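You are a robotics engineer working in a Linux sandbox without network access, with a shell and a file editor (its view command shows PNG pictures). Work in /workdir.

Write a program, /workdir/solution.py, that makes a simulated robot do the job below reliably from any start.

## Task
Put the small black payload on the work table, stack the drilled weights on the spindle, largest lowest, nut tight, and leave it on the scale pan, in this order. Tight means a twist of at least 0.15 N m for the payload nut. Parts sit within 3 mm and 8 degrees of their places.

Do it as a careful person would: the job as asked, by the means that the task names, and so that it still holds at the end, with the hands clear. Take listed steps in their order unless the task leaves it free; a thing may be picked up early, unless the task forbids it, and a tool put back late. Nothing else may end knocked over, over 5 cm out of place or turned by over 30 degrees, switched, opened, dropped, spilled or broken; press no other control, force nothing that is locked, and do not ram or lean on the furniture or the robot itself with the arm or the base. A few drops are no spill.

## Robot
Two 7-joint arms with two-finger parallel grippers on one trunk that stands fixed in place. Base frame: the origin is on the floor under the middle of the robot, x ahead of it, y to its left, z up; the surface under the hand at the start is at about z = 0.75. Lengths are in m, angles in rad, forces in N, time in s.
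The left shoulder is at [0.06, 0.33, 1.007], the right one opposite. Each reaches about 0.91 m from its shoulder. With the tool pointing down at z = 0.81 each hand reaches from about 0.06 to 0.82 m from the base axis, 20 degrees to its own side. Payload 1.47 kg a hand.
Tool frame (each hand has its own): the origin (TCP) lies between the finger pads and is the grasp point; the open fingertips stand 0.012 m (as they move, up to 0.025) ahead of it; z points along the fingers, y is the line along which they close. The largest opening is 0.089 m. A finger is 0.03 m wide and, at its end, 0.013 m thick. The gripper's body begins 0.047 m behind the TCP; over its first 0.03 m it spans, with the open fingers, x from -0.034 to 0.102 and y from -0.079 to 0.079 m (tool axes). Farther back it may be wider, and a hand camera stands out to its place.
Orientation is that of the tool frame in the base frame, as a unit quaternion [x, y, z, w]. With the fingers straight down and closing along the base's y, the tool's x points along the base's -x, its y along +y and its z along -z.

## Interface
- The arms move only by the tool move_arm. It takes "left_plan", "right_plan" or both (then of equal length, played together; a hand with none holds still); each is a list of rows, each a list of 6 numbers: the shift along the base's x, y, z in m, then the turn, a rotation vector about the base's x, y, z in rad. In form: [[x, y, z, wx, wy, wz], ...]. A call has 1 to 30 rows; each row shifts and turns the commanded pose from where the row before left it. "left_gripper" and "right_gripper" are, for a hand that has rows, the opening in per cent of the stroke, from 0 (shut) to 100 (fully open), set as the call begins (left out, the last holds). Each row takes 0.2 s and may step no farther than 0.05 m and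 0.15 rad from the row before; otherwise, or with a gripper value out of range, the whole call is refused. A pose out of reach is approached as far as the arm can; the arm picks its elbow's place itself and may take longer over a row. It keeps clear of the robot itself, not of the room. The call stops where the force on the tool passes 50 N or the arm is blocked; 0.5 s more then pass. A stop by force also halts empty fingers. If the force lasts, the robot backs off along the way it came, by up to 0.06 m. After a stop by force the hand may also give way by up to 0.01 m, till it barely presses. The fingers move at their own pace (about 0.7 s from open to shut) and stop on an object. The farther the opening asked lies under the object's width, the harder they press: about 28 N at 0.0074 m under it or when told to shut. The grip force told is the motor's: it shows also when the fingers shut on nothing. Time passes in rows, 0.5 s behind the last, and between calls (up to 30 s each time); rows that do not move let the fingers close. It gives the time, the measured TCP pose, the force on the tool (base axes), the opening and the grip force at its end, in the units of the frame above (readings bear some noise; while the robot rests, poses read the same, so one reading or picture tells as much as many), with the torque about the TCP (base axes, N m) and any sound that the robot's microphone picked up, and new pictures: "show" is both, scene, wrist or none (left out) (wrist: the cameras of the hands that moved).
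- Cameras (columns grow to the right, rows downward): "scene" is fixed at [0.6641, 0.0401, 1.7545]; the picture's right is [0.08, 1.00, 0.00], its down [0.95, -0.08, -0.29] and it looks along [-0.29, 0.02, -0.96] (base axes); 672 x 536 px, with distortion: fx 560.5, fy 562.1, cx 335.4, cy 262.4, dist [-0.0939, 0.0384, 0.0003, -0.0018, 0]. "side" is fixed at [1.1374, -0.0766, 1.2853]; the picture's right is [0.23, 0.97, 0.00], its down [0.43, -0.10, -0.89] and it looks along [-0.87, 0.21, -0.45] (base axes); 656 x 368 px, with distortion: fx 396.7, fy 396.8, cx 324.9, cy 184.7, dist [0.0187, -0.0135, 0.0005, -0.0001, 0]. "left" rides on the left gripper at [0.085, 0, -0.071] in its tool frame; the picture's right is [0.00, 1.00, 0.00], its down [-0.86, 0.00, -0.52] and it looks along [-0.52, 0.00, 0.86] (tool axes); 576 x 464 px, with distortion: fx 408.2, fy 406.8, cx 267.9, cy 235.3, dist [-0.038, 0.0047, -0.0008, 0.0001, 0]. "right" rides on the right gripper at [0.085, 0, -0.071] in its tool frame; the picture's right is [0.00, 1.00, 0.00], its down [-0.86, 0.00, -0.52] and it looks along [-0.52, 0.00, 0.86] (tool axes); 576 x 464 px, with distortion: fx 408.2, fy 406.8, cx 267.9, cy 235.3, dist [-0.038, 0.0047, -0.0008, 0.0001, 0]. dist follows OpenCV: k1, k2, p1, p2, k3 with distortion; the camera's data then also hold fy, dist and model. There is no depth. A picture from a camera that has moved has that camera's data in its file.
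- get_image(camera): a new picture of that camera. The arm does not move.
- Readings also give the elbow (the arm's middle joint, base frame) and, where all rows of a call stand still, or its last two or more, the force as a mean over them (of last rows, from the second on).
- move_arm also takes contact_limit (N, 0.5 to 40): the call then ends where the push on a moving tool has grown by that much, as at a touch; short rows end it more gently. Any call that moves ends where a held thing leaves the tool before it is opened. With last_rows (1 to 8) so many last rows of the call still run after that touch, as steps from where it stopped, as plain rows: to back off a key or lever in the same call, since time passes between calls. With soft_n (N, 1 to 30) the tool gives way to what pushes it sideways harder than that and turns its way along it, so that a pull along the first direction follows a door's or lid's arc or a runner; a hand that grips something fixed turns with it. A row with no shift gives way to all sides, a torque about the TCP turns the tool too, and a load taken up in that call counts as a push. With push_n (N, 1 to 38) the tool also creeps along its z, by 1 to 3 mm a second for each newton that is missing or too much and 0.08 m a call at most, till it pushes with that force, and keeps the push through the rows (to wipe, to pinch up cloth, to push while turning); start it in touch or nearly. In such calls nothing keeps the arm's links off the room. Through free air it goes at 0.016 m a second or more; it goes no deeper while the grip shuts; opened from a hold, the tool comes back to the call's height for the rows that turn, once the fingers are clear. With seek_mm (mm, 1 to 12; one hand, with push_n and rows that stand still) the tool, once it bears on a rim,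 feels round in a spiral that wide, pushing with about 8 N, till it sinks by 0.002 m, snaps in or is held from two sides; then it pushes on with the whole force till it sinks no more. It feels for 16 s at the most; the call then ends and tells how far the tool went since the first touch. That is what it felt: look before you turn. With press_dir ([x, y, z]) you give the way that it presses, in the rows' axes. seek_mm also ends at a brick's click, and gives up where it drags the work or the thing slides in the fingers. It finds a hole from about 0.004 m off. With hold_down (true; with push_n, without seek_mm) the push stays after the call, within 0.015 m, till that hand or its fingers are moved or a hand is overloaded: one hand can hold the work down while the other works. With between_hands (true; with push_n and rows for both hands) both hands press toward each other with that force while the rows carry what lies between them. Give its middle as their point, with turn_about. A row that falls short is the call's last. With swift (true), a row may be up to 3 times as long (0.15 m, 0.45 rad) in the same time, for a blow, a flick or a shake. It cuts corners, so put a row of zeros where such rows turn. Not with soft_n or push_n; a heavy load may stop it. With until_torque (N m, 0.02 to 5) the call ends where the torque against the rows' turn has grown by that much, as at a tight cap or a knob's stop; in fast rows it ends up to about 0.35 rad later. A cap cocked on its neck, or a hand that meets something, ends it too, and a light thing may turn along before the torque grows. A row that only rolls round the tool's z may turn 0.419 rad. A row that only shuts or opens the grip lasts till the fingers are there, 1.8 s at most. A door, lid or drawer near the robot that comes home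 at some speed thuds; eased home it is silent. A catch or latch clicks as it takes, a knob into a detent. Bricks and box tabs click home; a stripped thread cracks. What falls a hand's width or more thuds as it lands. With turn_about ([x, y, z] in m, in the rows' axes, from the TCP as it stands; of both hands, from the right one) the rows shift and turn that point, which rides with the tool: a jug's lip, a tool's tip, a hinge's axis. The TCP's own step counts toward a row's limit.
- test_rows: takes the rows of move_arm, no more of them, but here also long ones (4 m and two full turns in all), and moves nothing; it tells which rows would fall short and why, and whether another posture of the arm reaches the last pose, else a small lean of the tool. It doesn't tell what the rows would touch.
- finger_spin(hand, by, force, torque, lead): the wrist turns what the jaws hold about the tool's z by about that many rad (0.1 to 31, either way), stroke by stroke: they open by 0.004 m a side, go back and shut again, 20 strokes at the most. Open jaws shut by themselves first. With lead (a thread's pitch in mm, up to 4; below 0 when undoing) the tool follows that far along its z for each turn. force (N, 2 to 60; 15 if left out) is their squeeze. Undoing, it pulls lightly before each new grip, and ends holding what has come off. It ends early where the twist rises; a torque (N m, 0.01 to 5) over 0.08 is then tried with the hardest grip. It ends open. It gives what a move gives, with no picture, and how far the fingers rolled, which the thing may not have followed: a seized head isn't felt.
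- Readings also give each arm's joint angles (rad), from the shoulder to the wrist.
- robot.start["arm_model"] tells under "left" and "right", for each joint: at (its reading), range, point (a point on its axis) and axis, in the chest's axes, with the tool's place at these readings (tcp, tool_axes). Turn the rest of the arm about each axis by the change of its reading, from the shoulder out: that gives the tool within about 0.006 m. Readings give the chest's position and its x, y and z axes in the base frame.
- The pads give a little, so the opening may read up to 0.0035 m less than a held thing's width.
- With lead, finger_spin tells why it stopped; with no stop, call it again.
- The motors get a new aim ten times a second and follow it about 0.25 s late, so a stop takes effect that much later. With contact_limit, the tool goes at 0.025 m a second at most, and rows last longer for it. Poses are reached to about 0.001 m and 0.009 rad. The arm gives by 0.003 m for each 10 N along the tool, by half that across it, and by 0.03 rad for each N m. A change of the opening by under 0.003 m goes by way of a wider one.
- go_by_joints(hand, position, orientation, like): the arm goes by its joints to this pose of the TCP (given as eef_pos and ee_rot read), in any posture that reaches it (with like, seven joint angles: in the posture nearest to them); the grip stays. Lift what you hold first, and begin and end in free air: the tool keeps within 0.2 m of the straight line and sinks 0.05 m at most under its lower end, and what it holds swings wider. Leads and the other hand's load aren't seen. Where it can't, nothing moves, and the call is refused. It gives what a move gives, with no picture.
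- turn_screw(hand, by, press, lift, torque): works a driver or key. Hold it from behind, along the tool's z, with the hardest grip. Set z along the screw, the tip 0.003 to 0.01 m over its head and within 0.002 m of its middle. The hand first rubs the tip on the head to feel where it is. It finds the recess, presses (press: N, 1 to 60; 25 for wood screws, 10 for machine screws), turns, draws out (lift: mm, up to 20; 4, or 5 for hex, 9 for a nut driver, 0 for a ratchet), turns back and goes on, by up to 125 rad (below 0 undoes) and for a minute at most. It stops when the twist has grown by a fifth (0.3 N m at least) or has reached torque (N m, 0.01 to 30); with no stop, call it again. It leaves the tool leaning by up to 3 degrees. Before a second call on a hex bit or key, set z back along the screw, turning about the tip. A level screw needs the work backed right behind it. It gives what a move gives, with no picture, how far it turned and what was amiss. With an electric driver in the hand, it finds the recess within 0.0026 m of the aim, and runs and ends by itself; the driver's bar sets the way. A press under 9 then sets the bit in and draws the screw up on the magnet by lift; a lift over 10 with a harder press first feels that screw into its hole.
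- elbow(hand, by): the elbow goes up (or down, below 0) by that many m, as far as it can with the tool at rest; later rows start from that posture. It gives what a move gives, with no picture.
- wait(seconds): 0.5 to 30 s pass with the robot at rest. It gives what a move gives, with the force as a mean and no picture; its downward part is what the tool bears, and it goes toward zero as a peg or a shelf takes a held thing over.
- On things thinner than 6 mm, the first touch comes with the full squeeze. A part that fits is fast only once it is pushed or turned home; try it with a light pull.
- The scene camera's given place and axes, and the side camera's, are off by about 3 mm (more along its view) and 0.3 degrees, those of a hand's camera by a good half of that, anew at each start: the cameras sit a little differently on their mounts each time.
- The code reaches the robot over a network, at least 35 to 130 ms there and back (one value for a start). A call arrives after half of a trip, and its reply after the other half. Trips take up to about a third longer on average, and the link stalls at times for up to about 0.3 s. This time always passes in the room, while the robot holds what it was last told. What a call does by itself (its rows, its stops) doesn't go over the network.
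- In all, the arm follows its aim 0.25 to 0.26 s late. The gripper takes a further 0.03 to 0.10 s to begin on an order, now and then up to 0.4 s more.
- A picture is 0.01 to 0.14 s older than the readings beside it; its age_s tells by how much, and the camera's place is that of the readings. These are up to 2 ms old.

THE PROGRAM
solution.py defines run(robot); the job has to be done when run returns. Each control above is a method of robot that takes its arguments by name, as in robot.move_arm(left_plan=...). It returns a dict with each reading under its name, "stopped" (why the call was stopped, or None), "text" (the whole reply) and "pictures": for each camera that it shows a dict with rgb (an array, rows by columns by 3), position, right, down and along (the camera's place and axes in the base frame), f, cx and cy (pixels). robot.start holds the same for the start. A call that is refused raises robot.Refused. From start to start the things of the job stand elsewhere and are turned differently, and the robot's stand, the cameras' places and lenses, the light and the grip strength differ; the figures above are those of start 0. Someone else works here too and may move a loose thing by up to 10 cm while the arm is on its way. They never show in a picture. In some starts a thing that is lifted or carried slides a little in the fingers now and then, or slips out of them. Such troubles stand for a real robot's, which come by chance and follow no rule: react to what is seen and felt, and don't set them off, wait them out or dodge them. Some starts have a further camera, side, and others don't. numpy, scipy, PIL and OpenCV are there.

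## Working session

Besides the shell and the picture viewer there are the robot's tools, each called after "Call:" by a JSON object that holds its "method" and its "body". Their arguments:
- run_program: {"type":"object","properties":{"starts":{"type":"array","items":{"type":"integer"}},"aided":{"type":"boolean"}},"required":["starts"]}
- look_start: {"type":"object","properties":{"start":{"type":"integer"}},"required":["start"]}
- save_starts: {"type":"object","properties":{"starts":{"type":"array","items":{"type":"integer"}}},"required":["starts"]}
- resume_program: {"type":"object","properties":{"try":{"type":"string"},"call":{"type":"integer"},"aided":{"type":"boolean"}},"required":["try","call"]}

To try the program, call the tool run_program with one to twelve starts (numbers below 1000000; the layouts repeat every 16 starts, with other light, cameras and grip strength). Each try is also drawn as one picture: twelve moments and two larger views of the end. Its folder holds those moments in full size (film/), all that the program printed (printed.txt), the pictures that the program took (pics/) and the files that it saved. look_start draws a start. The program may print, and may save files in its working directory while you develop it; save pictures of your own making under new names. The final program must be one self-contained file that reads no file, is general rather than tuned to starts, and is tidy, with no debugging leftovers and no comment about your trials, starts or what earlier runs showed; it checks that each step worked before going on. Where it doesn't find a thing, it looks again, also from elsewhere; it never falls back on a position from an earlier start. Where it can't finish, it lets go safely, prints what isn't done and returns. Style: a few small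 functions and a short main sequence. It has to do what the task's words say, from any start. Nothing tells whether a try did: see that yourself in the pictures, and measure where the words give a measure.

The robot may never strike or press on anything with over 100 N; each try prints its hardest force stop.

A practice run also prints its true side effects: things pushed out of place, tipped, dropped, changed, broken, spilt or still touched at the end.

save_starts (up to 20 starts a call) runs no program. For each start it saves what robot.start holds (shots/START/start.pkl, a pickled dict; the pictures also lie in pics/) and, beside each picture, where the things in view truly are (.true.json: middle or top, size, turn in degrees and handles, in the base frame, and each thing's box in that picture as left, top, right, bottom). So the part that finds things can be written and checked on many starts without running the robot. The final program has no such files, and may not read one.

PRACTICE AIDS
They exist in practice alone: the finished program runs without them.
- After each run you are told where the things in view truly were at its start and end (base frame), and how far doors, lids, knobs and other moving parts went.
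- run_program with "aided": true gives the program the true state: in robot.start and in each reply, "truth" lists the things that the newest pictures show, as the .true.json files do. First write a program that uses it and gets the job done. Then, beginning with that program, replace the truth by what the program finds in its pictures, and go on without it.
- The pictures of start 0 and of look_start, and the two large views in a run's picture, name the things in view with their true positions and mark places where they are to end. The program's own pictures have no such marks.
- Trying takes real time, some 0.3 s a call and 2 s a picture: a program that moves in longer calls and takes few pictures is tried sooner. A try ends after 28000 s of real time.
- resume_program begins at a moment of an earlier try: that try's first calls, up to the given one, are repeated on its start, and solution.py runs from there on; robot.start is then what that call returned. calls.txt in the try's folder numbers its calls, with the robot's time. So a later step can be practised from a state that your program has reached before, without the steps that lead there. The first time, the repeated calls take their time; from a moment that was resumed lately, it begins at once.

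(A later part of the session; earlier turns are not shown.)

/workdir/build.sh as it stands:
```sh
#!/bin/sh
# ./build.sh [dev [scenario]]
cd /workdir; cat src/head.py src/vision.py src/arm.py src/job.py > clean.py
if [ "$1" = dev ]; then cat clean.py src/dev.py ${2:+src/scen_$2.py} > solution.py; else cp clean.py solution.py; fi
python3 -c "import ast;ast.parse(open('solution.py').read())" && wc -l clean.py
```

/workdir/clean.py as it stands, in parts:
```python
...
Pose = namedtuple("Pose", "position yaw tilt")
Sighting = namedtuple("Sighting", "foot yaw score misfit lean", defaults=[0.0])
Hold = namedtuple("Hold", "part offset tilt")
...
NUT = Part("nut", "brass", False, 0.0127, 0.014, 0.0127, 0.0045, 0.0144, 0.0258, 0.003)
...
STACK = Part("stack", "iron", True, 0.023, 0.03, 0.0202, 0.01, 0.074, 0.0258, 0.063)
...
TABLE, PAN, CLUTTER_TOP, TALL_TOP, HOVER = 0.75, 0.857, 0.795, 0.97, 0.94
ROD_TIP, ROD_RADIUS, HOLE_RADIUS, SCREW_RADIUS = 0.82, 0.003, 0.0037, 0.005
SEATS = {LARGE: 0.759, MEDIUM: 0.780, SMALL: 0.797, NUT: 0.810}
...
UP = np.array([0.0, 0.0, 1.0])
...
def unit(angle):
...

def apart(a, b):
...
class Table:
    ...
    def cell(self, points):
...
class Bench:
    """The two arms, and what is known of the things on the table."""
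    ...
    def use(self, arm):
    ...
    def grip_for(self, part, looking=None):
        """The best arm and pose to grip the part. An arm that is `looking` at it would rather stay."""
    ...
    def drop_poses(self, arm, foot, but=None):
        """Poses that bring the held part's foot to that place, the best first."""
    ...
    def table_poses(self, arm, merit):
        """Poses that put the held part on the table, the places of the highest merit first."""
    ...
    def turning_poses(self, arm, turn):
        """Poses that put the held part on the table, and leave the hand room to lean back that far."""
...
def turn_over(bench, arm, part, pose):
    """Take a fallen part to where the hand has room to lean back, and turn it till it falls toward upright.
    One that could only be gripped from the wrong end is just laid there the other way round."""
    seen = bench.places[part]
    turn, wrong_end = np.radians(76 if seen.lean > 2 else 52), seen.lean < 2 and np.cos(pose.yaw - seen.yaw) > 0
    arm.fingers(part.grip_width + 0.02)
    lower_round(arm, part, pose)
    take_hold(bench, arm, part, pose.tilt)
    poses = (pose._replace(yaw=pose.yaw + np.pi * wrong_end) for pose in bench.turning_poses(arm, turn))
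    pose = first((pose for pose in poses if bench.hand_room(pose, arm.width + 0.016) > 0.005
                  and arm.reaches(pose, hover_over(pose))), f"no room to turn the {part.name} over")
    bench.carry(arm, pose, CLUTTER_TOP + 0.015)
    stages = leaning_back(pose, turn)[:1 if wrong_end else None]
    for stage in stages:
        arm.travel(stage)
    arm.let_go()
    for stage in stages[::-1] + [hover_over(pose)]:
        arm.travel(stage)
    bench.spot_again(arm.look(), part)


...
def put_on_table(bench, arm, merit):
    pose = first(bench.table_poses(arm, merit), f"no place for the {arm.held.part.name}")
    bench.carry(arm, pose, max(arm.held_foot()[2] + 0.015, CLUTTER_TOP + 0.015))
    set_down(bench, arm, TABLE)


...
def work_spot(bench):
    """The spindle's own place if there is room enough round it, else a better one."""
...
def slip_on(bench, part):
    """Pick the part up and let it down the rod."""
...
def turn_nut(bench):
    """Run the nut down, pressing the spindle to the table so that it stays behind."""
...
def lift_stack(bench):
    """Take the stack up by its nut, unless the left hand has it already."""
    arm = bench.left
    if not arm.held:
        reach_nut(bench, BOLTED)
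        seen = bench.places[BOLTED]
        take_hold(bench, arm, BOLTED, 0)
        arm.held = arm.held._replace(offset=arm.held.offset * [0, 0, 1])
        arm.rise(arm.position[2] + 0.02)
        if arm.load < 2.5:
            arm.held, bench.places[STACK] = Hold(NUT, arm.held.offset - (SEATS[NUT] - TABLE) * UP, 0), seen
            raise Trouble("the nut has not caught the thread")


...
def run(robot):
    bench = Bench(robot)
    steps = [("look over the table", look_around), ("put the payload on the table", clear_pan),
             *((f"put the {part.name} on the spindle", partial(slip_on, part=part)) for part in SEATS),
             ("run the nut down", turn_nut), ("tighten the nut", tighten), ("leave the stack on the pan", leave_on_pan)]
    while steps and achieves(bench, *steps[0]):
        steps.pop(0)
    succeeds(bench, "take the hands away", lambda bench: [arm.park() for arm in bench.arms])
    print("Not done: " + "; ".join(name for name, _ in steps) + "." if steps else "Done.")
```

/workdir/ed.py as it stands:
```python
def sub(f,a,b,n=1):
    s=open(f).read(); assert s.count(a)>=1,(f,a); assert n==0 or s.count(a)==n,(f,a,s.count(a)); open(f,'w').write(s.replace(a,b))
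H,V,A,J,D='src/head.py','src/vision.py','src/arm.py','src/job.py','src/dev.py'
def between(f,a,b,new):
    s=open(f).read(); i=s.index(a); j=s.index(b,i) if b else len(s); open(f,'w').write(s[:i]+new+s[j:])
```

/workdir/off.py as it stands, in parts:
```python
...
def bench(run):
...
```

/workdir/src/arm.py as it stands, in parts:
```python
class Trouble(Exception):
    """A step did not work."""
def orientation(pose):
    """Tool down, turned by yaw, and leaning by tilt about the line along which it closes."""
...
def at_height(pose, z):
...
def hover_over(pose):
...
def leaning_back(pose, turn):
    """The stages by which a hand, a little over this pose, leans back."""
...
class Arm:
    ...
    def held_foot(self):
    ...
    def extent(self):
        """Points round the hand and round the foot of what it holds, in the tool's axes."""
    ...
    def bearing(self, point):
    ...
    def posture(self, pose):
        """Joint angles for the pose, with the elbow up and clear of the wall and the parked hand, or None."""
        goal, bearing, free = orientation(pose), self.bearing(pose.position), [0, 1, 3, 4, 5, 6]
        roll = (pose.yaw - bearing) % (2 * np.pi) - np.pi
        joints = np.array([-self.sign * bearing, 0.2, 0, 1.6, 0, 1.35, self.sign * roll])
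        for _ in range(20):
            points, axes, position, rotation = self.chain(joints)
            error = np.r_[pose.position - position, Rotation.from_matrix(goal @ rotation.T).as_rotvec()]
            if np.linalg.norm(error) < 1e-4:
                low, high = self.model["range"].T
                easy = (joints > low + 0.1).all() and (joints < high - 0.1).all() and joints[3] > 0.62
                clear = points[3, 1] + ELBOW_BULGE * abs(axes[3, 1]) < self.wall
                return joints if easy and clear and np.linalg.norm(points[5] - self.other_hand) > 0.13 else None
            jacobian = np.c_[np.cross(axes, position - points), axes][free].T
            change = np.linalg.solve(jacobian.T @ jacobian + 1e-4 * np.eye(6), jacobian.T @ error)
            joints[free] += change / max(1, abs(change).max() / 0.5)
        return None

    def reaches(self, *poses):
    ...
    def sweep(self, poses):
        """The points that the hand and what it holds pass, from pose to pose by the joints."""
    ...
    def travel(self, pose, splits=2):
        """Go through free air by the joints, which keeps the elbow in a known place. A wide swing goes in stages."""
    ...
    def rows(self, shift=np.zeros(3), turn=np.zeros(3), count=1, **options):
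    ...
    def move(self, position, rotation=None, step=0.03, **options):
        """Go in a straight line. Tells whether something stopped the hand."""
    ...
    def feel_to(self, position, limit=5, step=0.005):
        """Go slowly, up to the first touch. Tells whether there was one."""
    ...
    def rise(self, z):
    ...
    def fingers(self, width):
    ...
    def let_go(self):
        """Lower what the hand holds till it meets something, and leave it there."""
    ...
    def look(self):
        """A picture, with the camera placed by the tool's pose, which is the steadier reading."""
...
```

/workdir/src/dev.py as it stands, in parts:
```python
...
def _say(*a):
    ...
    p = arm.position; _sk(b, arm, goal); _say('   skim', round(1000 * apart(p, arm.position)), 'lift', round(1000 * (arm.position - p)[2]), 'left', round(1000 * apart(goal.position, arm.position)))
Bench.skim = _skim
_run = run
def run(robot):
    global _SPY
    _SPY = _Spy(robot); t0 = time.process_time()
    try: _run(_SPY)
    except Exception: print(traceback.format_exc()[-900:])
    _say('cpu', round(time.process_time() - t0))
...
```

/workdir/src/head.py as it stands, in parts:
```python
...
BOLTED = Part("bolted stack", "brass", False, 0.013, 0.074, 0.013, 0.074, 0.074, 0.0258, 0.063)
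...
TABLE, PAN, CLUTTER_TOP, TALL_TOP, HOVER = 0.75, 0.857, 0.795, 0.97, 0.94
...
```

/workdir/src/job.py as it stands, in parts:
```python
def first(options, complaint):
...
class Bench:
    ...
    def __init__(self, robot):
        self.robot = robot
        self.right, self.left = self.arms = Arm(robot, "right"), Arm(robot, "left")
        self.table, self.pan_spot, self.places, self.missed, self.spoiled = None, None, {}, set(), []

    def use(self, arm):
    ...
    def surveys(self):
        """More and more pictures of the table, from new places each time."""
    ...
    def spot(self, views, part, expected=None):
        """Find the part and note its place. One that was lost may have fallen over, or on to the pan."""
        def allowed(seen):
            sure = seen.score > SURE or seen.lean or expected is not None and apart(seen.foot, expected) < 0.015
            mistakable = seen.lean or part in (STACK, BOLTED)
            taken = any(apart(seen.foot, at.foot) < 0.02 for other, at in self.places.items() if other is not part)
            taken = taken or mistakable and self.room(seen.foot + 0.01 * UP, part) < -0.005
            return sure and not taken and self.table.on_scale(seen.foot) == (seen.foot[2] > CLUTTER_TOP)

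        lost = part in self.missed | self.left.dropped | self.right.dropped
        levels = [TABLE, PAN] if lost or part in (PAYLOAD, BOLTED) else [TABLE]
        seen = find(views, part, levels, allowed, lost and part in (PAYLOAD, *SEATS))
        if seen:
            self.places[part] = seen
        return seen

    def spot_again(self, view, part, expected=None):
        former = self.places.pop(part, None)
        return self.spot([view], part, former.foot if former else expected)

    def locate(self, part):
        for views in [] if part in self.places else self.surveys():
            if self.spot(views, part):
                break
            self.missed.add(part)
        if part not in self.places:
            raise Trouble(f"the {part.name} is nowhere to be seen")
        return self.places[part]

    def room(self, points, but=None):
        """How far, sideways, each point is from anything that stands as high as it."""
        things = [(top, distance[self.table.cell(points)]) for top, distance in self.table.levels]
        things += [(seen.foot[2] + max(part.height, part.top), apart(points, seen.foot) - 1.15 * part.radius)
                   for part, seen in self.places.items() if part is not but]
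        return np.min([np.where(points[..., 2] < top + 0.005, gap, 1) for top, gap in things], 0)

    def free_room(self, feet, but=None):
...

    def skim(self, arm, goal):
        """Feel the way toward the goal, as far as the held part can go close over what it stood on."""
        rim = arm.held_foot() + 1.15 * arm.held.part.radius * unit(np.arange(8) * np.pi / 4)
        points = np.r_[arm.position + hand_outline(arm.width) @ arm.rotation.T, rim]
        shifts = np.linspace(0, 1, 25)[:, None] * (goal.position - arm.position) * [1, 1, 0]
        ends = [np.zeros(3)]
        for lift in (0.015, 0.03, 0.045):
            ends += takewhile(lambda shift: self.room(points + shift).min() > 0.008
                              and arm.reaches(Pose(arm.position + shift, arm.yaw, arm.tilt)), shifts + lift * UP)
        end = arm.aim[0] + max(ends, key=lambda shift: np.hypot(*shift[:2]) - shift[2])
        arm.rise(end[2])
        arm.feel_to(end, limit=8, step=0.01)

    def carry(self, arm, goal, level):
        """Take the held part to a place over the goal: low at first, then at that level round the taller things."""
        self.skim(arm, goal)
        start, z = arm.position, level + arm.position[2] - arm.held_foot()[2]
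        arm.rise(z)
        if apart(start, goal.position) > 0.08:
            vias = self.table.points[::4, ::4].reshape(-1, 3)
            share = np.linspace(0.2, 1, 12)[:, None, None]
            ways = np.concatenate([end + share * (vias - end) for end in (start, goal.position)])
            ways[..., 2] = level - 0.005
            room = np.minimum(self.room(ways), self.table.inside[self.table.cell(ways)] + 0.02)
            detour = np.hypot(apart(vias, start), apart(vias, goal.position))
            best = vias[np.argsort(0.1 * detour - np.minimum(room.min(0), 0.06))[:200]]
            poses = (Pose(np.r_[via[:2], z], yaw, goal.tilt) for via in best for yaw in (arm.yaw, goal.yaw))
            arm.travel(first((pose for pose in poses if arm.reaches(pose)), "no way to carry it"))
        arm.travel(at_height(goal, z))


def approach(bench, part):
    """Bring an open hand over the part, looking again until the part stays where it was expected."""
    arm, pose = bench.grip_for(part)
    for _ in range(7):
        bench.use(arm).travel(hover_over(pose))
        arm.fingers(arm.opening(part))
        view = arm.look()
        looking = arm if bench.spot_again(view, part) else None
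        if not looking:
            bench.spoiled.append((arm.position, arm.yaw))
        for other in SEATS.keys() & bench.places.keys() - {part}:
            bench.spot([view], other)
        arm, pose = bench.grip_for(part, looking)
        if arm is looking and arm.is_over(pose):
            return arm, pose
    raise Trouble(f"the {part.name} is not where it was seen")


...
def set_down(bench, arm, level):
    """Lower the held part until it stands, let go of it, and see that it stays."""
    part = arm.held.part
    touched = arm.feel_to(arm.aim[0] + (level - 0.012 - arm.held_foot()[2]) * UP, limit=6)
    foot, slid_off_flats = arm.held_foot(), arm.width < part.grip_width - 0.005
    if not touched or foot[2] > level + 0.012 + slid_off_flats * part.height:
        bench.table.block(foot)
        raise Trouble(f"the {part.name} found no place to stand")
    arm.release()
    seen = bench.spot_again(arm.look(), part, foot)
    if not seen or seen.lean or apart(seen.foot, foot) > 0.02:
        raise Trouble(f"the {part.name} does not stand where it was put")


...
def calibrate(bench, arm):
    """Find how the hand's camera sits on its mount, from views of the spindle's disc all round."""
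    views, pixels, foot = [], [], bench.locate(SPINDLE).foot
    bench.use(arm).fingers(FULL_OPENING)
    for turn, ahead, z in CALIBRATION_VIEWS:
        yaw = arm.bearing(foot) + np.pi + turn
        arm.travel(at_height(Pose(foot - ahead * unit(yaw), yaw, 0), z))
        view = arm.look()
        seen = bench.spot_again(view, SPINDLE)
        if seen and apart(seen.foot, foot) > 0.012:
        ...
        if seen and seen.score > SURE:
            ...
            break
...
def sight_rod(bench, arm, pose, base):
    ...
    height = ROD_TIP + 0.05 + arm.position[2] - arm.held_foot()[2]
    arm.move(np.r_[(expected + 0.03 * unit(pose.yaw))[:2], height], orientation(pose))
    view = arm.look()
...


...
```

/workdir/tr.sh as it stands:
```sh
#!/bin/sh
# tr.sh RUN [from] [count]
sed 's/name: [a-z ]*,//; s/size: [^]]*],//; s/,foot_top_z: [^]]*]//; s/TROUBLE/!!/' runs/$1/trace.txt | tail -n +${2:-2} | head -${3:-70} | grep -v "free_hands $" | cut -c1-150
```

```bash
cd /workdir; cat > /tmp/e3.py <<'EOF'
from ed import *
sub(A, "self.other_hand) > 0.13", "self.other_hand) > 0.18")
between(J, "    def skim(self, arm, goal):", "def approach(", '''    def skim(self, arm, goal):
        """Feel the way toward the goal, as far as the held part can go close over what it stood on."""
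        points = arm.position + arm.extent() @ arm.rotation.T
        shifts = np.linspace(0, 1, 25)[:, None] * (goal.position - arm.position) * [1, 1, 0]
        ends = [np.zeros(3)]
        for lift in (0.015, 0.03, 0.045):
            ends += takewhile(lambda shift: self.room(points + shift).min() > 0.012
                              and arm.reaches(Pose(arm.position + shift, arm.yaw, arm.tilt)), shifts + lift * UP)
        end = arm.aim[0] + max(ends, key=lambda shift: np.hypot(*shift[:2]) - shift[2])
        arm.rise(end[2])
        arm.feel_to(end, limit=8, step=0.01)

    def routes(self, arm, goal, level):
        """Clear ways for the held part to a place over the goal, at that level or over it: low and short ones first."""
        spots = self.table.points[::10, ::10].reshape(-1, 3)
        detours = apart(spots, arm.position) + apart(spots, goal.position) - apart(arm.position, goal.position)
        spots = spots[np.argsort(detours)[:(detours < 0.3).sum()]]
        for level in np.unique(np.maximum(level, [0, PAN + 0.03, PAN + 0.08, PAN + 0.12])):
            z = arm.position[2] + max(0, level - arm.held_foot()[2])
            start, end = at_height(Pose(arm.position, arm.yaw, goal.tilt), z), at_height(goal, z)
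            vias = spots[self.free_room(spots + (level - TABLE) * UP) > 0.04]
            for via in [[]] + [[at_height(turned._replace(position=via), z)] for via in vias for turned in (start, end)]:
                if arm.reaches(start, *via, end):
                    way = arm.sweep([start, *via, end])
                    if self.room(way).min() > 0.015 and self.table.inside[self.table.cell(way[:, -1])].min() > -0.04:
                        yield via + [end]

    def carry(self, arm, goal, level):
        """Take the held part to a place over the goal: low at first, then round or over the taller things."""
        self.skim(arm, goal)
        route = first(self.routes(arm, goal, level), f"no way to carry the {arm.held.part.name}")
        arm.rise(route[0].position[2])
        for pose in route:
            arm.travel(pose)


''')
sub(J, '''    foot, slid_off_flats = arm.held_foot(), arm.width < part.grip_width - 0.005
    if not touched or foot[2] > level + 0.012 + slid_off_flats * part.height:
''', '''    foot, most_slide = arm.held_foot(), part.top - part.grip_height + 0.003
    if not touched or foot[2] > level + most_slide:
''')
sub(J, "    arm.move(np.r_[(expected + 0.03 * unit(pose.yaw))[:2], height], orientation(pose))",
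       "    aside = (0.03 + 0.1 * pose.tilt) * unit(pose.yaw)\n    arm.move(np.r_[(expected + aside)[:2], height], orientation(pose))")
# unsure places
sub(J, '''        self.table, self.pan_spot, self.places, self.missed, self.spoiled = None, None, {}, set(), []
''', '''        self.table, self.pan_spot, self.places, self.spoiled = None, None, {}, []
        self.unsure, self.missed = set(), set()
''')
sub(J, '''            self.places[part] = seen
        return seen
''', '''            self.places[part] = seen
            self.unsure.discard(part)
        return seen
''')
between(J, "    def spot_again(", "    def room(", '''    def spot_again(self, view, part, expected=None):
        self.unsure.add(part)
        return self.spot([view], part, self.places[part].foot if part in self.places else expected)

    def locate(self, part):
        if part in self.places and part not in self.unsure:
            return self.places[part]
        for views in self.surveys():
            if self.spot(views, part):
                return self.places[part]
            self.missed.add(part)
        raise Trouble(f"the {part.name} is nowhere to be seen")

''')
sub(J, '''    for turn, ahead, z in CALIBRATION_VIEWS:
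        yaw = arm.bearing(foot) + np.pi + turn
        arm.travel(at_height(Pose(foot - ahead * unit(yaw), yaw, 0), z))
''', '''    poses = [at_height(Pose(foot - ahead * unit(yaw), yaw, 0), z)
             for turn, ahead, z in CALIBRATION_VIEWS for yaw in [arm.bearing(foot) + np.pi + turn]]
    for pose in filter(arm.reaches, poses):
        arm.travel(pose)
''')
EOF
PYTHONPATH=. python3 /tmp/e3.py; ./build.sh; grep -n "places" src/job.py
```

```text
1098 clean.py
15:        self.table, self.pan_spot, self.places, self.spoiled = None, None, {}, []
26:        """More and more pictures of the table, from new places each time."""
42:            taken = any(apart(seen.foot, at.foot) < 0.02 for other, at in self.places.items() if other is not part)
50:            self.places[part] = seen
56:        return self.spot([view], part, self.places[part].foot if part in self.places else expected)
59:        if part in self.places and part not in self.unsure:
60:            return self.places[part]
63:                return self.places[part]
71:                   for part, seen in self.places.items() if part is not but]
113:        """Poses that put the held part on the table, the places of the highest merit first."""
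180:        for other in SEATS.keys() & bench.places.keys() - {part}:
196:    foot, lean = bench.places[part].foot, bench.places[part].lean
204:    del bench.places[part]
210:    seen = bench.places[part]
232:        if not bench.places[part].lean:
317:    bench.places[SPINDLE] = seen._replace(foot=np.r_[best.x[6:], TABLE])
322:    part, expected = arm.held.part, bench.places[base].foot
354:    bench.places = {part: seen for part, seen in found.items() if seen}
355:    bench.table = Table(views + [View(bench.robot.start["pictures"]["scene"])], payload.foot, bench.places)
356:    bench.places[PAYLOAD], bench.pan_spot = payload, payload.foot
370:    if apart(spot, bench.places[SPINDLE].foot) > 0:
389:            bench.places[STACK] = bench.places.pop(base)
423:    bench.places[BOLTED] = bench.places.pop(STACK)
431:        seen = bench.places[BOLTED]
436:            arm.held, bench.places[STACK] = Hold(NUT, arm.held.offset - (SEATS[NUT] - TABLE) * UP, 0), seen
454:    if NUT in bench.places:
```

```bash
cd /workdir; cat > /tmp/e4.py <<'EOF'
from ed import *
between(J, "    def routes(self", "    def carry(", '''    def routes(self, arm, goal, lowest):
        """Clear ways for the held part to a place over the goal, the low and short ones first."""
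        spots = self.table.points[::10, ::10][self.table.inside[::10, ::10] > 0]
        detours = apart(spots, arm.position) + apart(spots, goal.position) - apart(arm.position, goal.position)
        spots = spots[np.argsort(detours)[:(detours < 0.3).sum()]]
        for level in np.unique(np.maximum(lowest, CARRY_LEVELS)):
            z = arm.position[2] + max(0, level - arm.held_foot()[2])
            start, end = (at_height(pose, z) for pose in (Pose(arm.position, arm.yaw, goal.tilt), goal))
            vias = [[at_height(pose._replace(position=spot), z)]
                    for spot in spots[self.room(spots + (level - TABLE) * UP) > 0.04] for pose in (start, end)]
            for route in ([start, *via, end] for via in [[]] + vias):
                if arm.reaches(*route) and self.room(arm.sweep(route)).min() > 0.012:
                    yield route[1:]

''')
sub(J, '''    def carry(self, arm, goal, level):''', '''    def carry(self, arm, goal, lowest=TABLE):''')
sub(J, "first(self.routes(arm, goal, level),", "first(self.routes(arm, goal, lowest),")
sub(H, "ROD_TIP, ROD_RADIUS,", "CARRY_LEVELS = CLUTTER_TOP + 0.015, PAN + 0.02, PAN + 0.07, TALL_TOP + 0.01\nROD_TIP, ROD_RADIUS,")
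sub(J, "bench.carry(arm, pose, CLUTTER_TOP + 0.015)", "bench.carry(arm, pose)")
sub(J, "bench.carry(arm, pose, max(arm.held_foot()[2] + 0.015, CLUTTER_TOP + 0.015))", "bench.carry(arm, pose)")
sub(J, "self.unsure, self.missed = set(), set()", "self.unsure, self.missed, self.on_rod = set(), set(), set()")
sub(J, '''            bench.places[STACK] = bench.places.pop(base)
            return
''', '''            bench.places[STACK] = bench.places.pop(base)
            return bench.on_rod.add(part)
''')
sub(J, '''            raise Trouble("the nut has not caught the thread")''', '''            bench.on_rod.remove(NUT)
            raise Trouble("the nut has not caught the thread")''')
sub(J, '''    if NUT in bench.places:
        slip_on(bench, NUT)
        turn_nut(bench)
''', '''    if NUT not in bench.on_rod:
        slip_on(bench, NUT)
    if STACK in bench.places:
        turn_nut(bench)
''')
sub(J, '''             ("run the nut down", turn_nut), ("tighten the nut", tighten), ("leave''', '''             ("tighten the nut", tighten), ("leave''')
sub(D, "Bench.skim = _skim", '''Bench.skim = _skim
_ro = Bench.routes
def _routes(b, arm, goal, lowest):
    t0 = time.process_time()
    for r in _ro(b, arm, goal, lowest):
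        _say('   route', [p.position[:2].round(2).tolist() for p in r], 'foot z', round(r[0].position[2] - arm.position[2] + arm.held_foot()[2], 3), 'cpu', round(time.process_time() - t0, 1)); yield r
Bench.routes = _routes''')
EOF
PYTHONPATH=. python3 /tmp/e4.py; ./build.sh; cat > t_route.py <<'EOF'
from off import *
import os
for d in sorted(glob.glob('runs/02[29]_*')):
    run=d[5:]
    if not os.path.exists(d+'/log.pkl'): continue
    b=bench(run); print(run)
    def hold(part):
        arm,pose=b.grip_for(part); arm.position=pose.position; arm.rotation=S.orientation(pose); arm.yaw,arm.tilt=pose.yaw,pose.tilt; arm.width=part.grip_width; arm.aim=arm.position,arm.rotation
        foot=b.places.pop(part).foot; arm.held=S.Hold(part,arm.rotation.T@(foot-arm.position),pose.tilt); return arm
    def route(arm,goal,low):
        class Stop(Exception): pass
        def feel(end,**k): arm.position=end; arm.aim=end,arm.rotation
        arm.rise=lambda z:None; arm.feel_to=feel; p0=arm.position
        b.skim(arm,goal); t=time.time(); r=next(b.routes(arm,goal,low))
        L=sum(S.apart(a,c) for a,c in zip([p0,arm.position]+[p.position for p in r],[arm.position]+[p.position for p in r]))
        return f"{arm.held.part.name[:3]}{arm.side[0]} d{S.apart(p0,goal.position):.2f} L{L:.2f} v{len(r)-1} z{r[0].position[2]-arm.position[2]+arm.held_foot()[2]:.3f} t{time.time()-t:.1f}"
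    out=[]; spot=S.work_spot(b); arm=hold(S.PAYLOAD)
    g=next(b.table_poses(arm,lambda feet: np.minimum(b.free_room(feet), S.apart(feet, spot) - 0.04).clip(max=0.08)))
    out.append(route(arm,g,S.TABLE)); b.places[S.PAYLOAD]=S.Sighting(g.position*[1,1,0]+S.TABLE*S.UP,0,1,0)
    b.places[S.SPINDLE]=b.places[S.SPINDLE]._replace(foot=spot)
    for part in S.SEATS:
        arm=hold(part); g=next(b.drop_poses(arm,np.r_[spot[:2],S.SEATS[part]],S.SPINDLE)); out.append(route(arm,g,S.ROD_TIP+0.03))
    print('  ',' | '.join(out))
EOF
python3 t_route.py | paste - - | cut -c1-200
```

```text
1100 clean.py
022_start10	   payl d0.14 L0.14 v0 z0.872 t0.0 | larl d0.12 L0.13 v1 z0.850 t0.1 | medl d0.26 L0.28 v1 z0.850 t0.2 | smal d0.34 L0.34 v0 z0.877 t6.8 | nutl d0.10 L0.10 v0 z0.850 t0.0
022_start12	   payl d0.15 L0.15 v0 z0.872 t0.0 | larl d0.13 L0.13 v0 z0.850 t0.0 | medl d0.35 L0.35 v0 z0.850 t0.0 | smal d0.08 L0.08 v0 z0.850 t0.0 | nutl d0.26 L0.26 v0 z0.850 t0.0
022_start14	   payl d0.14 L0.14 v0 z0.872 t0.0 | larr d0.07 L0.07 v0 z0.850 t0.0 | medl d0.23 L0.23 v0 z0.850 t0.0 | smal d0.30 L0.32 v1 z0.850 t0.6 | nutl d0.17 L0.17 v0 z0.850 t0.0
022_start15	   payl d0.14 L0.14 v0 z0.872 t0.0 | larl d0.10 L0.10 v0 z0.850 t0.0 | medl d0.28 L0.28 v0 z0.850 t0.0 | smal d0.40 L0.42 v1 z0.850 t0.8 | nutl d0.19 L0.19 v0 z0.850 t0.0
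022_start2	   payl d0.14 L0.14 v0 z0.872 t0.0 | larl d0.11 L0.11 v0 z0.850 t0.0 | medl d0.20 L0.20 v1 z0.850 t0.1 | smar d0.18 L0.18 v0 z0.850 t0.0 | nutl d0.17 L0.17 v0 z0.850 t0.0
022_start3	   payl d0.15 L0.15 v0 z0.927 t5.6 | larr d0.21 L0.24 v1 z0.850 t0.5 | medl d0.17 L0.17 v0 z0.850 t0.0 | smal d0.31 L0.31 v0 z0.850 t0.0 | nutr d0.30 L0.30 v0 z0.850 t0.0
022_start9	   payl d0.25 L0.25 v0 z0.927 t6.4 | larl d0.11 L0.11 v0 z0.850 t0.0 | medl d0.18 L0.18 v0 z0.850 t0.0 | smal d0.25 L0.25 v0 z0.850 t0.0 | nutr d0.35 L0.35 v0 z0.850 t0.0
029_start16	   payl d0.15 L0.15 v0 z0.872 t0.0 | larl d0.12 L0.12 v0 z0.850 t0.0 | medl d0.37 L0.41 v1 z0.850 t0.6 | smal d0.23 L0.23 v0 z0.850 t0.0 | nutl d0.38 L0.38 v0 z0.850 t0.0
029_start17	   payl d0.25 L0.25 v0 z0.927 t4.7 | larl d0.09 L0.09 v0 z0.850 t0.0 | medl d0.14 L0.14 v0 z0.850 t0.0 | smar d0.37 L0.39 v1 z0.850 t0.9 | nutl d0.25 L0.25 v0 z0.850 t0.0
029_start20	   payl d0.15 L0.15 v0 z0.872 t0.0 | larl d0.26 L0.26 v0 z0.850 t0.0 | medr d0.09 L0.09 v0 z0.850 t0.0 | smal d0.19 L0.19 v0 z0.850 t0.0 | nutl d0.36 L0.36 v0 z0.850 t0.0
029_start21	   payl d0.14 L0.14 v0 z0.872 t0.0 | larr d0.21 L0.21 v0 z0.877 t3.0 | medl d0.07 L0.07 v0 z0.850 t0.0 | smal d0.29 L0.29 v0 z0.850 t0.0 | nutl d0.11 L0.11 v0 z0.850 t0.0
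029_start22	   payl d0.28 L0.33 v1 z0.877 t3.0 | larl d0.10 L0.10 v0 z0.850 t0.0 | medl d0.20 L0.20 v1 z0.850 t0.1 | smal d0.19 L0.19 v0 z0.850 t0.0 | nutl d0.07 L0.07 v0 z0.850 t0.0
029_start23	   payl d0.16 L0.16 v0 z0.872 t0.0 | larr d0.09 L0.09 v0 z0.850 t0.0 | medr d0.19 L0.19 v0 z0.850 t0.0 | smal d0.45 L0.52 v1 z0.850 t1.4 | nutr d0.19 L0.19 v0 z0.850 t0.0
029_start24	   payl d0.19 L0.19 v0 z0.927 t1.7 | larl d0.11 L0.11 v0 z0.850 t0.0 | medl d0.17 L0.17 v0 z0.850 t0.0 | smal d0.24 L0.24 v0 z0.850 t0.0 | nutr d0.30 L0.31 v1 z0.850 t0.1
029_start29	   payl d0.14 L0.14 v0 z0.872 t0.0 | larl d0.13 L0.13 v0 z0.850 t0.0 | medl d0.15 L0.15 v0 z0.850 t0.0 | smar d0.27 L0.27 v0 z0.850 t0.0 | nutl d0.32 L0.32 v1 z0.850 t0.4
```

```bash
cd /workdir; sed -i 's/PAN + 0.02, PAN + 0.07, TALL_TOP/PAN + 0.02, PAN + 0.085, TALL_TOP/' src/head.py; cat > src/scen_drop.py <<'EOF'


def tighten(bench):
    arm = bench.left
    if STACK in bench.places: turn_nut(bench)
    for k, h in enumerate((0.10, 0.17, 0.20)):
        lift_stack(bench)
        pose = first(bench.table_poses(arm, lambda feet: bench.free_room(feet).clip(max=0.09)), 'x')
        bench.carry(arm, pose, TABLE + h)
        arm.fingers(0.06); arm.rows(count=5)
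        arm.rise(1.0); arm.look()
        _say('DROP', h, _TRUTH['payload spindle'])
        arm.dropped.add(BOLTED)
        if _TRUTH['payload spindle']['tilt'] > 20: break
    else:
        lift_stack(bench)
        turn = np.radians(62)
        pose = first(bench.turning_poses(arm, turn), 'y')
        bench.carry(arm, pose)
        stages = leaning_back(pose, turn)
        for s in stages: arm.travel(s)
        arm.let_go()
        for s in stages[::-1] + [hover_over(pose)]: arm.travel(s)
        arm.look()
        _say('LAID', _TRUTH['payload spindle'])
    c = np.array(_TRUTH['payload spindle']['centre'])
    for views in bench.surveys(): break
    for t in (2, 3, 4, 5):
        p = Pose(np.r_[c[:2], HOVER], arm.bearing(c) + t, -0.28 * (t % 2))
        if arm.reaches(p): bench.use(arm).travel(p); arm.look()
    _say([_TRUTH[k] for k in ('payload spindle', 'large drilled weight', 'payload nut')])
def leave_on_pan(bench): pass
EOF
./build.sh dev drop
```

```text
1100 clean.py
```

Call:
{"method": "run_program", "body": {"starts": [24,25,19], "aided": true}}

```text
start 24: the program ran to its end; ended at 477 s after 236 calls; force stops 0; side effects: none; picture: runs/030_start24/film.png
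truly, at the start (base frame, m): small black payload middle [0.657, 0.182, 0.875], turned -5.0 degrees; scale pan top [0.661, 0.185, 0.857], turned -13.0 degrees; payload spindle middle [0.396, 0.058, 0.785], turned -10.0 degrees; large drilled weight middle [0.425, -0.045, 0.76], turned 19.0 degrees; medium drilled weight middle [0.506, -0.065, 0.758], turned -84.0 degrees; small drilled weight middle [0.61, -0.031, 0.756], turned -19.0 degrees; payload nut middle [0.671, -0.06, 0.757], turned -138.0 degrees; two kilo iron weight middle [0.548, 0.204, 0.879], turned 23.0 degrees; scale power switch middle [0.484, 0.187, 0.805], turned to 12.0 degrees (shut -12.0, open 12.0); steel scale pan middle [0.607, 0.197, 0.851], turned -12.0 degrees; bench scale middle [0.601, 0.171, 0.802], turned -12.0 degrees; zero key middle [0.621, 0.06, 0.821], slid to -0.0 (shut 0.0, open 0.001); pieces key middle [0.613, 0.047, 0.809], slid to -0.0 (shut 0.0, open 0.001); tare key middle [0.639, 0.056, 0.821], slid to -0.0 (shut 0.0, open 0.001); one kilo iron weight middle [0.4, -0.186, 0.773], turned 4.0 degrees; memory plus key middle [0.631, 0.043, 0.809], slid to -0.0 (shut 0.0, open 0.001)
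truly, at the end (base frame, m): small black payload middle [0.41, 0.234, 0.768], turned 135.0 degrees; scale pan top [0.661, 0.185, 0.857], turned -13.0 degrees; payload spindle middle [0.475, 0.021, 0.772], turned 122.0 degrees; large drilled weight middle [0.462, 0.014, 0.775], turned -89.0 degrees; medium drilled weight middle [0.479, 0.021, 0.771], turned -71.0 degrees; small drilled weight middle [0.492, 0.027, 0.767], turned 122.0 degrees; payload nut middle [0.504, 0.033, 0.764], turned -69.0 degrees; lid middle [0.37, -0.535, 0.96], turned -55.0 degrees; water bottle middle [0.37, -0.535, 0.856], turned -55.0 degrees; two kilo iron weight middle [0.548, 0.204, 0.879], turned 23.0 degrees; steel scale pan middle [0.607, 0.197, 0.851], turned -12.0 degrees; zero key middle [0.621, 0.06, 0.821], slid to -0.0 (shut 0.0, open 0.001); tare key middle [0.639, 0.056, 0.821], slid to -0.0 (shut 0.0, open 0.001); unit key middle [0.657, 0.052, 0.821], slid to -0.0 (shut 0.0, open 0.001); ballast tub middle [0.478, -0.512, 0.793], turned 28.0 degrees; steel weighing bowl middle [0.4, -0.35, 0.774], turned 0.0 degrees
truly, parts that move: scale power switch turns from -12 (shut) to 12 (open) degrees: 12 at the start, 12 to 12 on the way, 12 at the end; zero key slides from 0 (shut) to 1 (open) mm: -0 at the start, -0 to -0 on the way, -0 at the end; pieces key slides from 0 (shut) to 1 (open) mm: -0 at the start, -0 to -0 on the way, -0 at the end; tare key slides from 0 (shut) to 1 (open) mm: -0 at the start, -0 to -0 on the way, -0 at the end; memory plus key slides from 0 (shut) to 1 (open) mm: -0 at the start, -0 to -0 on the way, -0 at the end; unit key slides from 0 (shut) to 1 (open) mm: -0 at the start, -0 to -0 on the way, -0 at the end; cal key slides from 0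 (shut) to 1 (open) mm: -0 at the start, -0 to -0 on the way, -0 at the end; weight case lid turns from 0 (shut) to 105 (open) degrees: -0 at the start, -0 to -0 on the way, -0 at the end
Could not put the small weight on the spindle: the fingers missed the small weight.
Done.

start 25: the program ran to its end; ended at 214 s after 84 calls; force stops 0; side effects: payload tipped; payload was dropped, not set down; picture: runs/030_start25/film.png
truly, at the start (base frame, m): small black payload middle [0.625, 0.194, 0.875], turned -9.0 degrees; work table top [0.707, -0.2, 0.75], turned 0.0 degrees; scale pan top [0.63, 0.197, 0.857], turned -17.0 degrees; payload spindle middle [0.332, 0.033, 0.785], turned -41.0 degrees; large drilled weight middle [0.384, -0.064, 0.76], turned 60.0 degrees; medium drilled weight middle [0.49, -0.039, 0.758], turned -80.0 degrees; small drilled weight middle [0.565, -0.042, 0.756], turned -20.0 degrees; payload nut middle [0.663, -0.09, 0.757], turned 139.0 degrees; two kilo iron weight middle [0.518, 0.225, 0.879], turned 19.0 degrees; scale power switch middle [0.453, 0.214, 0.805], turned to 12.0 degrees (shut -12.0, open 12.0); steel scale pan middle [0.576, 0.213, 0.851], turned -17.0 degrees; zero key middle [0.58, 0.076, 0.821], slid to -0.0 (shut 0.0, open 0.001); pieces key middle [0.571, 0.063, 0.809], slid to -0.0 (shut 0.0, open 0.001); tare key middle [0.597, 0.07, 0.821], slid to -0.0 (shut 0.0, open 0.001); one kilo iron weight middle [0.35, -0.186, 0.773], turned 4.0 degrees; bench scale middle [0.568, 0.188, 0.802], turned -17.0 degrees
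truly, at the end (base frame, m): small black payload middle [0.49, 0.435, 0.768], turned 114.0 degrees; scale pan top [0.63, 0.197, 0.857], turned -17.0 degrees; payload spindle middle [0.332, 0.033, 0.785], turned -41.0 degrees; large drilled weight middle [0.384, -0.064, 0.76], turned 60.0 degrees; medium drilled weight middle [0.49, -0.039, 0.758], turned -80.0 degrees; small drilled weight middle [0.565, -0.042, 0.756], turned -20.0 degrees; payload nut middle [0.663, -0.09, 0.757], turned 139.0 degrees; lid middle [0.32, -0.535, 0.96], turned -55.0 degrees; water bottle middle [0.32, -0.535, 0.856], turned -55.0 degrees; two kilo iron weight middle [0.518, 0.225, 0.879], turned 19.0 degrees; steel scale pan middle [0.576, 0.213, 0.851], turned -17.0 degrees; ballast tub middle [0.428, -0.512, 0.793], turned 28.0 degrees; lab beaker middle [0.468, -0.362, 0.797], turned 65.0 degrees; steel weighing bowl middle [0.35, -0.35, 0.774], turned 0.0 degrees
truly, parts that move: scale power switch turns from -12 (shut) to 12 (open) degrees: 12 at the start, 12 to 12 on the way, 12 at the end; zero key slides from 0 (shut) to 1 (open) mm: -0 at the start, -0 to -0 on the way, -0 at the end; pieces key slides from 0 (shut) to 1 (open) mm: -0 at the start, -0 to -0 on the way, -0 at the end; tare key slides from 0 (shut) to 1 (open) mm: -0 at the start, -0 to -0 on the way, -0 at the end; unit key slides from 0 (shut) to 1 (open) mm: -0 at the start, -0 to -0 on the way, -0 at the end; memory plus key slides from 0 (shut) to 1 (open) mm: -0 at the start, -0 to -0 on the way, -0 at the end; cal key slides from 0 (shut) to 1 (open) mm: -0 at the start, -0 to -0 on the way, -0 at the end
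Could not put the payload on the table: no way to carry the payload.
Could not free the hands: the payload slipped out of the fingers.
Could not put the payload on the table: the hand touched something on its way to the payload.
Could not put the payload on the table: the hand touched something on its way to the payload.
Could not put the payload on the table: the hand touched something on its way to the payload.
Could not put the payload on the table: the hand touched something on its way to the payload.
Could not put the payload on the table: the hand touched something on its way to the payload.
Could not put the payload on the table: the hand touched something on its way to the payload.
Not done: put the payload on the table; put the large weight on the spindle; put the medium weight on the spindle; put the small weight on the spindle; put the nut on the spindle; tighten the nut; leave the stack on the pan.

start 19: the program ran to its end; ended at 457 s after 248 calls; force stops 0; side effects: none; picture: runs/030_start19/film.png
truly, at the start (base frame, m): small black payload middle [0.512, 0.266, 0.875], turned 9.0 degrees; work table top [0.707, -0.15, 0.75], turned 0.0 degrees; scale pan top [0.516, 0.271, 0.857], turned 1.0 degrees; payload spindle middle [0.376, -0.003, 0.785], turned -121.0 degrees; large drilled weight middle [0.289, 0.192, 0.76], turned -21.0 degrees; medium drilled weight middle [0.538, 0.043, 0.758], turned -12.0 degrees; small drilled weight middle [0.684, 0.056, 0.756], turned 106.0 degrees; payload nut middle [0.672, -0.08, 0.757], turned 146.0 degrees; two kilo iron weight middle [0.401, 0.262, 0.879], turned 37.0 degrees; steel scale pan middle [0.46, 0.27, 0.851], turned 1.0 degrees; bench scale middle [0.46,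 0.243, 0.802], turned 1.0 degrees; scale power switch middle [0.343, 0.231, 0.805], turned to 12.0 degrees (shut -12.0, open 12.0); zero key middle [0.507, 0.14, 0.821], slid to -0.0 (shut 0.0, open 0.001); tare key middle [0.524, 0.14, 0.821], slid to -0.0 (shut 0.0, open 0.001); one kilo iron weight middle [0.35, -0.136, 0.773], turned 4.0 degrees; unit key middle [0.542, 0.14, 0.821], slid to -0.0 (shut 0.0, open 0.001)
truly, at the end (base frame, m): small black payload middle [0.661, 0.267, 0.768], turned 9.0 degrees; work table top [0.707, -0.15, 0.75], turned 0.0 degrees; scale pan top [0.516, 0.271, 0.857], turned 1.0 degrees; payload spindle middle [0.56, 0.058, 0.772], turned -79.0 degrees; large drilled weight middle [0.546, 0.055, 0.775], turned 128.0 degrees; medium drilled weight middle [0.564, 0.058, 0.771], turned 122.0 degrees; small drilled weight middle [0.578, 0.063, 0.767], turned 103.0 degrees; payload nut middle [0.591, 0.066, 0.764], turned -37.0 degrees; lid middle [0.32, -0.485, 0.96], turned -55.0 degrees; water bottle middle [0.32, -0.485, 0.856], turned -55.0 degrees; ballast tub middle [0.428, -0.462, 0.793], turned 28.0 degrees; unit key middle [0.543, 0.141, 0.821], slid to -0.0 (shut 0.0, open 0.001); tare key middle [0.525, 0.14, 0.821], slid to -0.0 (shut 0.0, open 0.001); lab beaker middle [0.468, -0.312, 0.797], turned 65.0 degrees; zero key middle [0.507, 0.14, 0.821], slid to -0.0 (shut 0.0, open 0.001)
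truly, parts that move: scale power switch turns from -12 (shut) to 12 (open) degrees: 12 at the start, 12 to 12 on the way, 12 at the end; zero key slides from 0 (shut) to 1 (open) mm: -0 at the start, -0 to -0 on the way, -0 at the end; tare key slides from 0 (shut) to 1 (open) mm: -0 at the start, -0 to -0 on the way, -0 at the end; unit key slides from 0 (shut) to 1 (open) mm: -0 at the start, -0 to -0 on the way, -0 at the end; pieces key slides from 0 (shut) to 1 (open) mm: -0 at the start, -0 to -0 on the way, -0 at the end; memory plus key slides from 0 (shut) to 1 (open) mm: -0 at the start, -0 to -0 on the way, -0 at the end; cal key slides from 0 (shut) to 1 (open) mm: -0 at the start, -0 to -0 on the way, -0 at the end; weight case lid turns from 0 (shut) to 105 (open) degrees: -0 at the start, -0 to -0 on the way, -0 at the end
Done.
```

```bash
cd /workdir; ./tr.sh 030_start25 2 24; python3 lg.py 030_start25 18 26 l | cut -c1-200; grep -h "DROP\|LAID" runs/030_*/trace.txt | cut -c1-200; tail -2 runs/030_start19/trace.txt | cut -c1-600; grep -B3 -A3 missed runs/030_start24/trace.txt | cut -c1-150
```

```text
15 t35 approach (pay,l,([0.625,0.194,0.883]),yaw,171,tilt,0,room,36.0,([-0.0,0.0],0.0,0),lean,0,(1.15))
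18 t43 take_hold (pay,[0.4,0.2,26.1],([-0.0,0.0],0.0,0))
   skim 0 lift 0 left 257
19 t52 put_on_table !! no way to carry the payload
19 t52 clear_pan !! no way to carry the payload
   skim 111 lift 18 left 84
   route [[0.7,0.37]] foot z 0.942 cpu 1.8
  ! 23 go_by_joints stopped (left hand): the held thing left the tool; the commanded pose is now the measured one [(heard,thud)]
23 t90 put_on_table !! the payload slipped out of the fingers
23 t90 free_hands !! the payload slipped out of the fingers
38 t124 approach (pay,l,([0.49 ,0.427,0.78 ]),yaw,84,tilt,-22,room,-45.6,([0.9,1.0],0.0,180),lean,180,(0.94))
41 t134 turn_over !! the hand touched something on its way to the payload
41 t134 clear_pan !! the hand touched something on its way to the payload
46 t140 approach (pay,l,([0.49 ,0.427,0.78 ]),yaw,84,tilt,-22,room,-45.6,([0.6,0.7],0.0,180),lean,180,(0.79))
49 t149 turn_over !! the hand touched something on its way to the payload
49 t149 clear_pan !! the hand touched something on its way to the payload
54 t155 approach (pay,l,([0.49 ,0.428,0.78 ]),yaw,84,tilt,-22,room,-45.6,([0.7,1.2],0.0,180),lean,180,(0.82))
57 t164 turn_over !! the hand touched something on its way to the payload
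57 t164 clear_pan !! the hand touched something on its way to the payload
62 t170 approach (pay,l,([0.49 ,0.427,0.78 ]),yaw,84,tilt,-22,room,-45.6,([0.6,1.0],0.0,180),lean,180,(0.93))
18 t43.4 move [('l',1,[0.0,0.0,0.0,0.0,0.0,0.0])] {'left_gripper': 0.0} |l [0.6247,0.1944,0.8831] y170.7 F[-0.5,-0.3,0.0] T[0.01,0.09,0.02] w0.0458 g20.1
19 t52.5 move [('l',1,[0.0,0.0,0.0,0.0,0.0,0.0])] {'contact_limit': 8} |l [0.6246,0.1944,0.8831] y170.7 F[0.2,0.6,0.1] T[-0.03,0.03,-0.02] w0.0458 g19.7
20 t80.3 move [('l',1,[0.0,0.0,0.015,0.0,0.0,0.0])]  |l [0.6242,0.1935,0.8983] y170.7 F[1.0,-0.9,-2.3] T[0.0,0.02,-0.02] w0.0458 g18.9
21 t85.6 move [('l',18,[0.0723,0.1628,0.0,0.0,0.0,0.0])] {'contact_limit': 8} |l [0.6709,0.2948,0.9008] y170.5 F[-0.2,1.1,1.5] T[-0.02,-0.01,-0.01] w0.0448 g19.4 STOP
22 t88.8 move [('l',3,[0.0,0.0,0.0673,0.0,0.0,0.0])]  |l [0.6713,0.2944,0.9676] y170.5 F[0.3,-0.9,-2.2] T[0.02,0.0,-0.01] w0.0448 g19.4
23 t90.4 go_b  {'hand': 'left'} |l [0.7025,0.3681,0.9697] y208.5 F[-0.4,-0.4,-0.8] T[0.0,-0.02,0.0] w0.0 g16.4 STOP
24 t91.4 move [('l',1,[0.0,0.0,0.0,0.0,0.0,0.0])] {'left_gripper': 10.12373453318335} |l [0.7028,0.3678,0.9707] y208.4 F[0.3,0.4,0.0] T[-0.01,0.01,-0.02] w0.0081 g0.0
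25 t92.9 go_b  {'hand': 'left'} |l [0.6399,0.1199,1.25] y160.5 F[-0.5,-0.7,0.0] T[-0.03,-0.01,0.0] w0.0081 g0.0
26 t95.8 go_b  {'hand': 'right'} |l [0.6399,0.1199,1.2501] y160.5 F[-0.3,-0.2,-0.5] T[-0.02,-0.01,0.01] w0.0081 g0.0
DROP 0.1 {name: payload spindle,centre: [0.507,0.038,0.785],size: [0.044,0.044,0.07],yaw: -55.0,tilt: 0,foot_top_z: [0.75,0.82]}
DROP 0.17 {name: payload spindle,centre: [0.56,0.058,0.772],size: [0.044,0.044,0.07],yaw: -79.0,tilt: 104,foot_top_z: [0.737,0.807]}
DROP 0.1 {name: payload spindle,centre: [0.475,0.021,0.772],size: [0.044,0.044,0.07],yaw: 122.0,tilt: 104,foot_top_z: [0.735,0.81]}
[{name: payload spindle,centre: [0.56,0.058,0.772],size: [0.044,0.044,0.07],yaw: -79.0,tilt: 104,foot_top_z: [0.737,0.807]},{name: large drilled weight,centre: [0.546,0.055,0.775],size: [0.054,0.046,0.021],yaw: 128.0,tilt: 104,foot_top_z: [0.739,0.811]},{name: payload nut,centre: [0.591,0.066,0.764],size: [0.026,0.026,0.014],yaw: -37.0,tilt: 104,foot_top_z: [0.747,0.782]}]
cpu 33
84 t191 enters (True,[0.2,0.5,-39.3],40.0)
86 t194 slip_on 
89 t202 approach (sma,r,([ 0.61 ,-0.032, 0.778]),yaw,101,tilt,0,room,8.0,([-0.3,-0.7],0.0,0),lean,0,(0.86))
92 t212 take_hold TROUBLE the fingers missed the small weight
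92 t212 slip_on TROUBLE the fingers missed the small weight
94 t215 free_hands 
110 t244 approach (sma,l,([ 0.525,-0.049, 0.778]),yaw,171,tilt,0,room,16.0,([-0.2,0.6],0.0,0),lean,0,(0.91))
114 t254 take_hold (sma,[-1.4,0.3,27.3],([-1.4,0.3],0.0,0))
```

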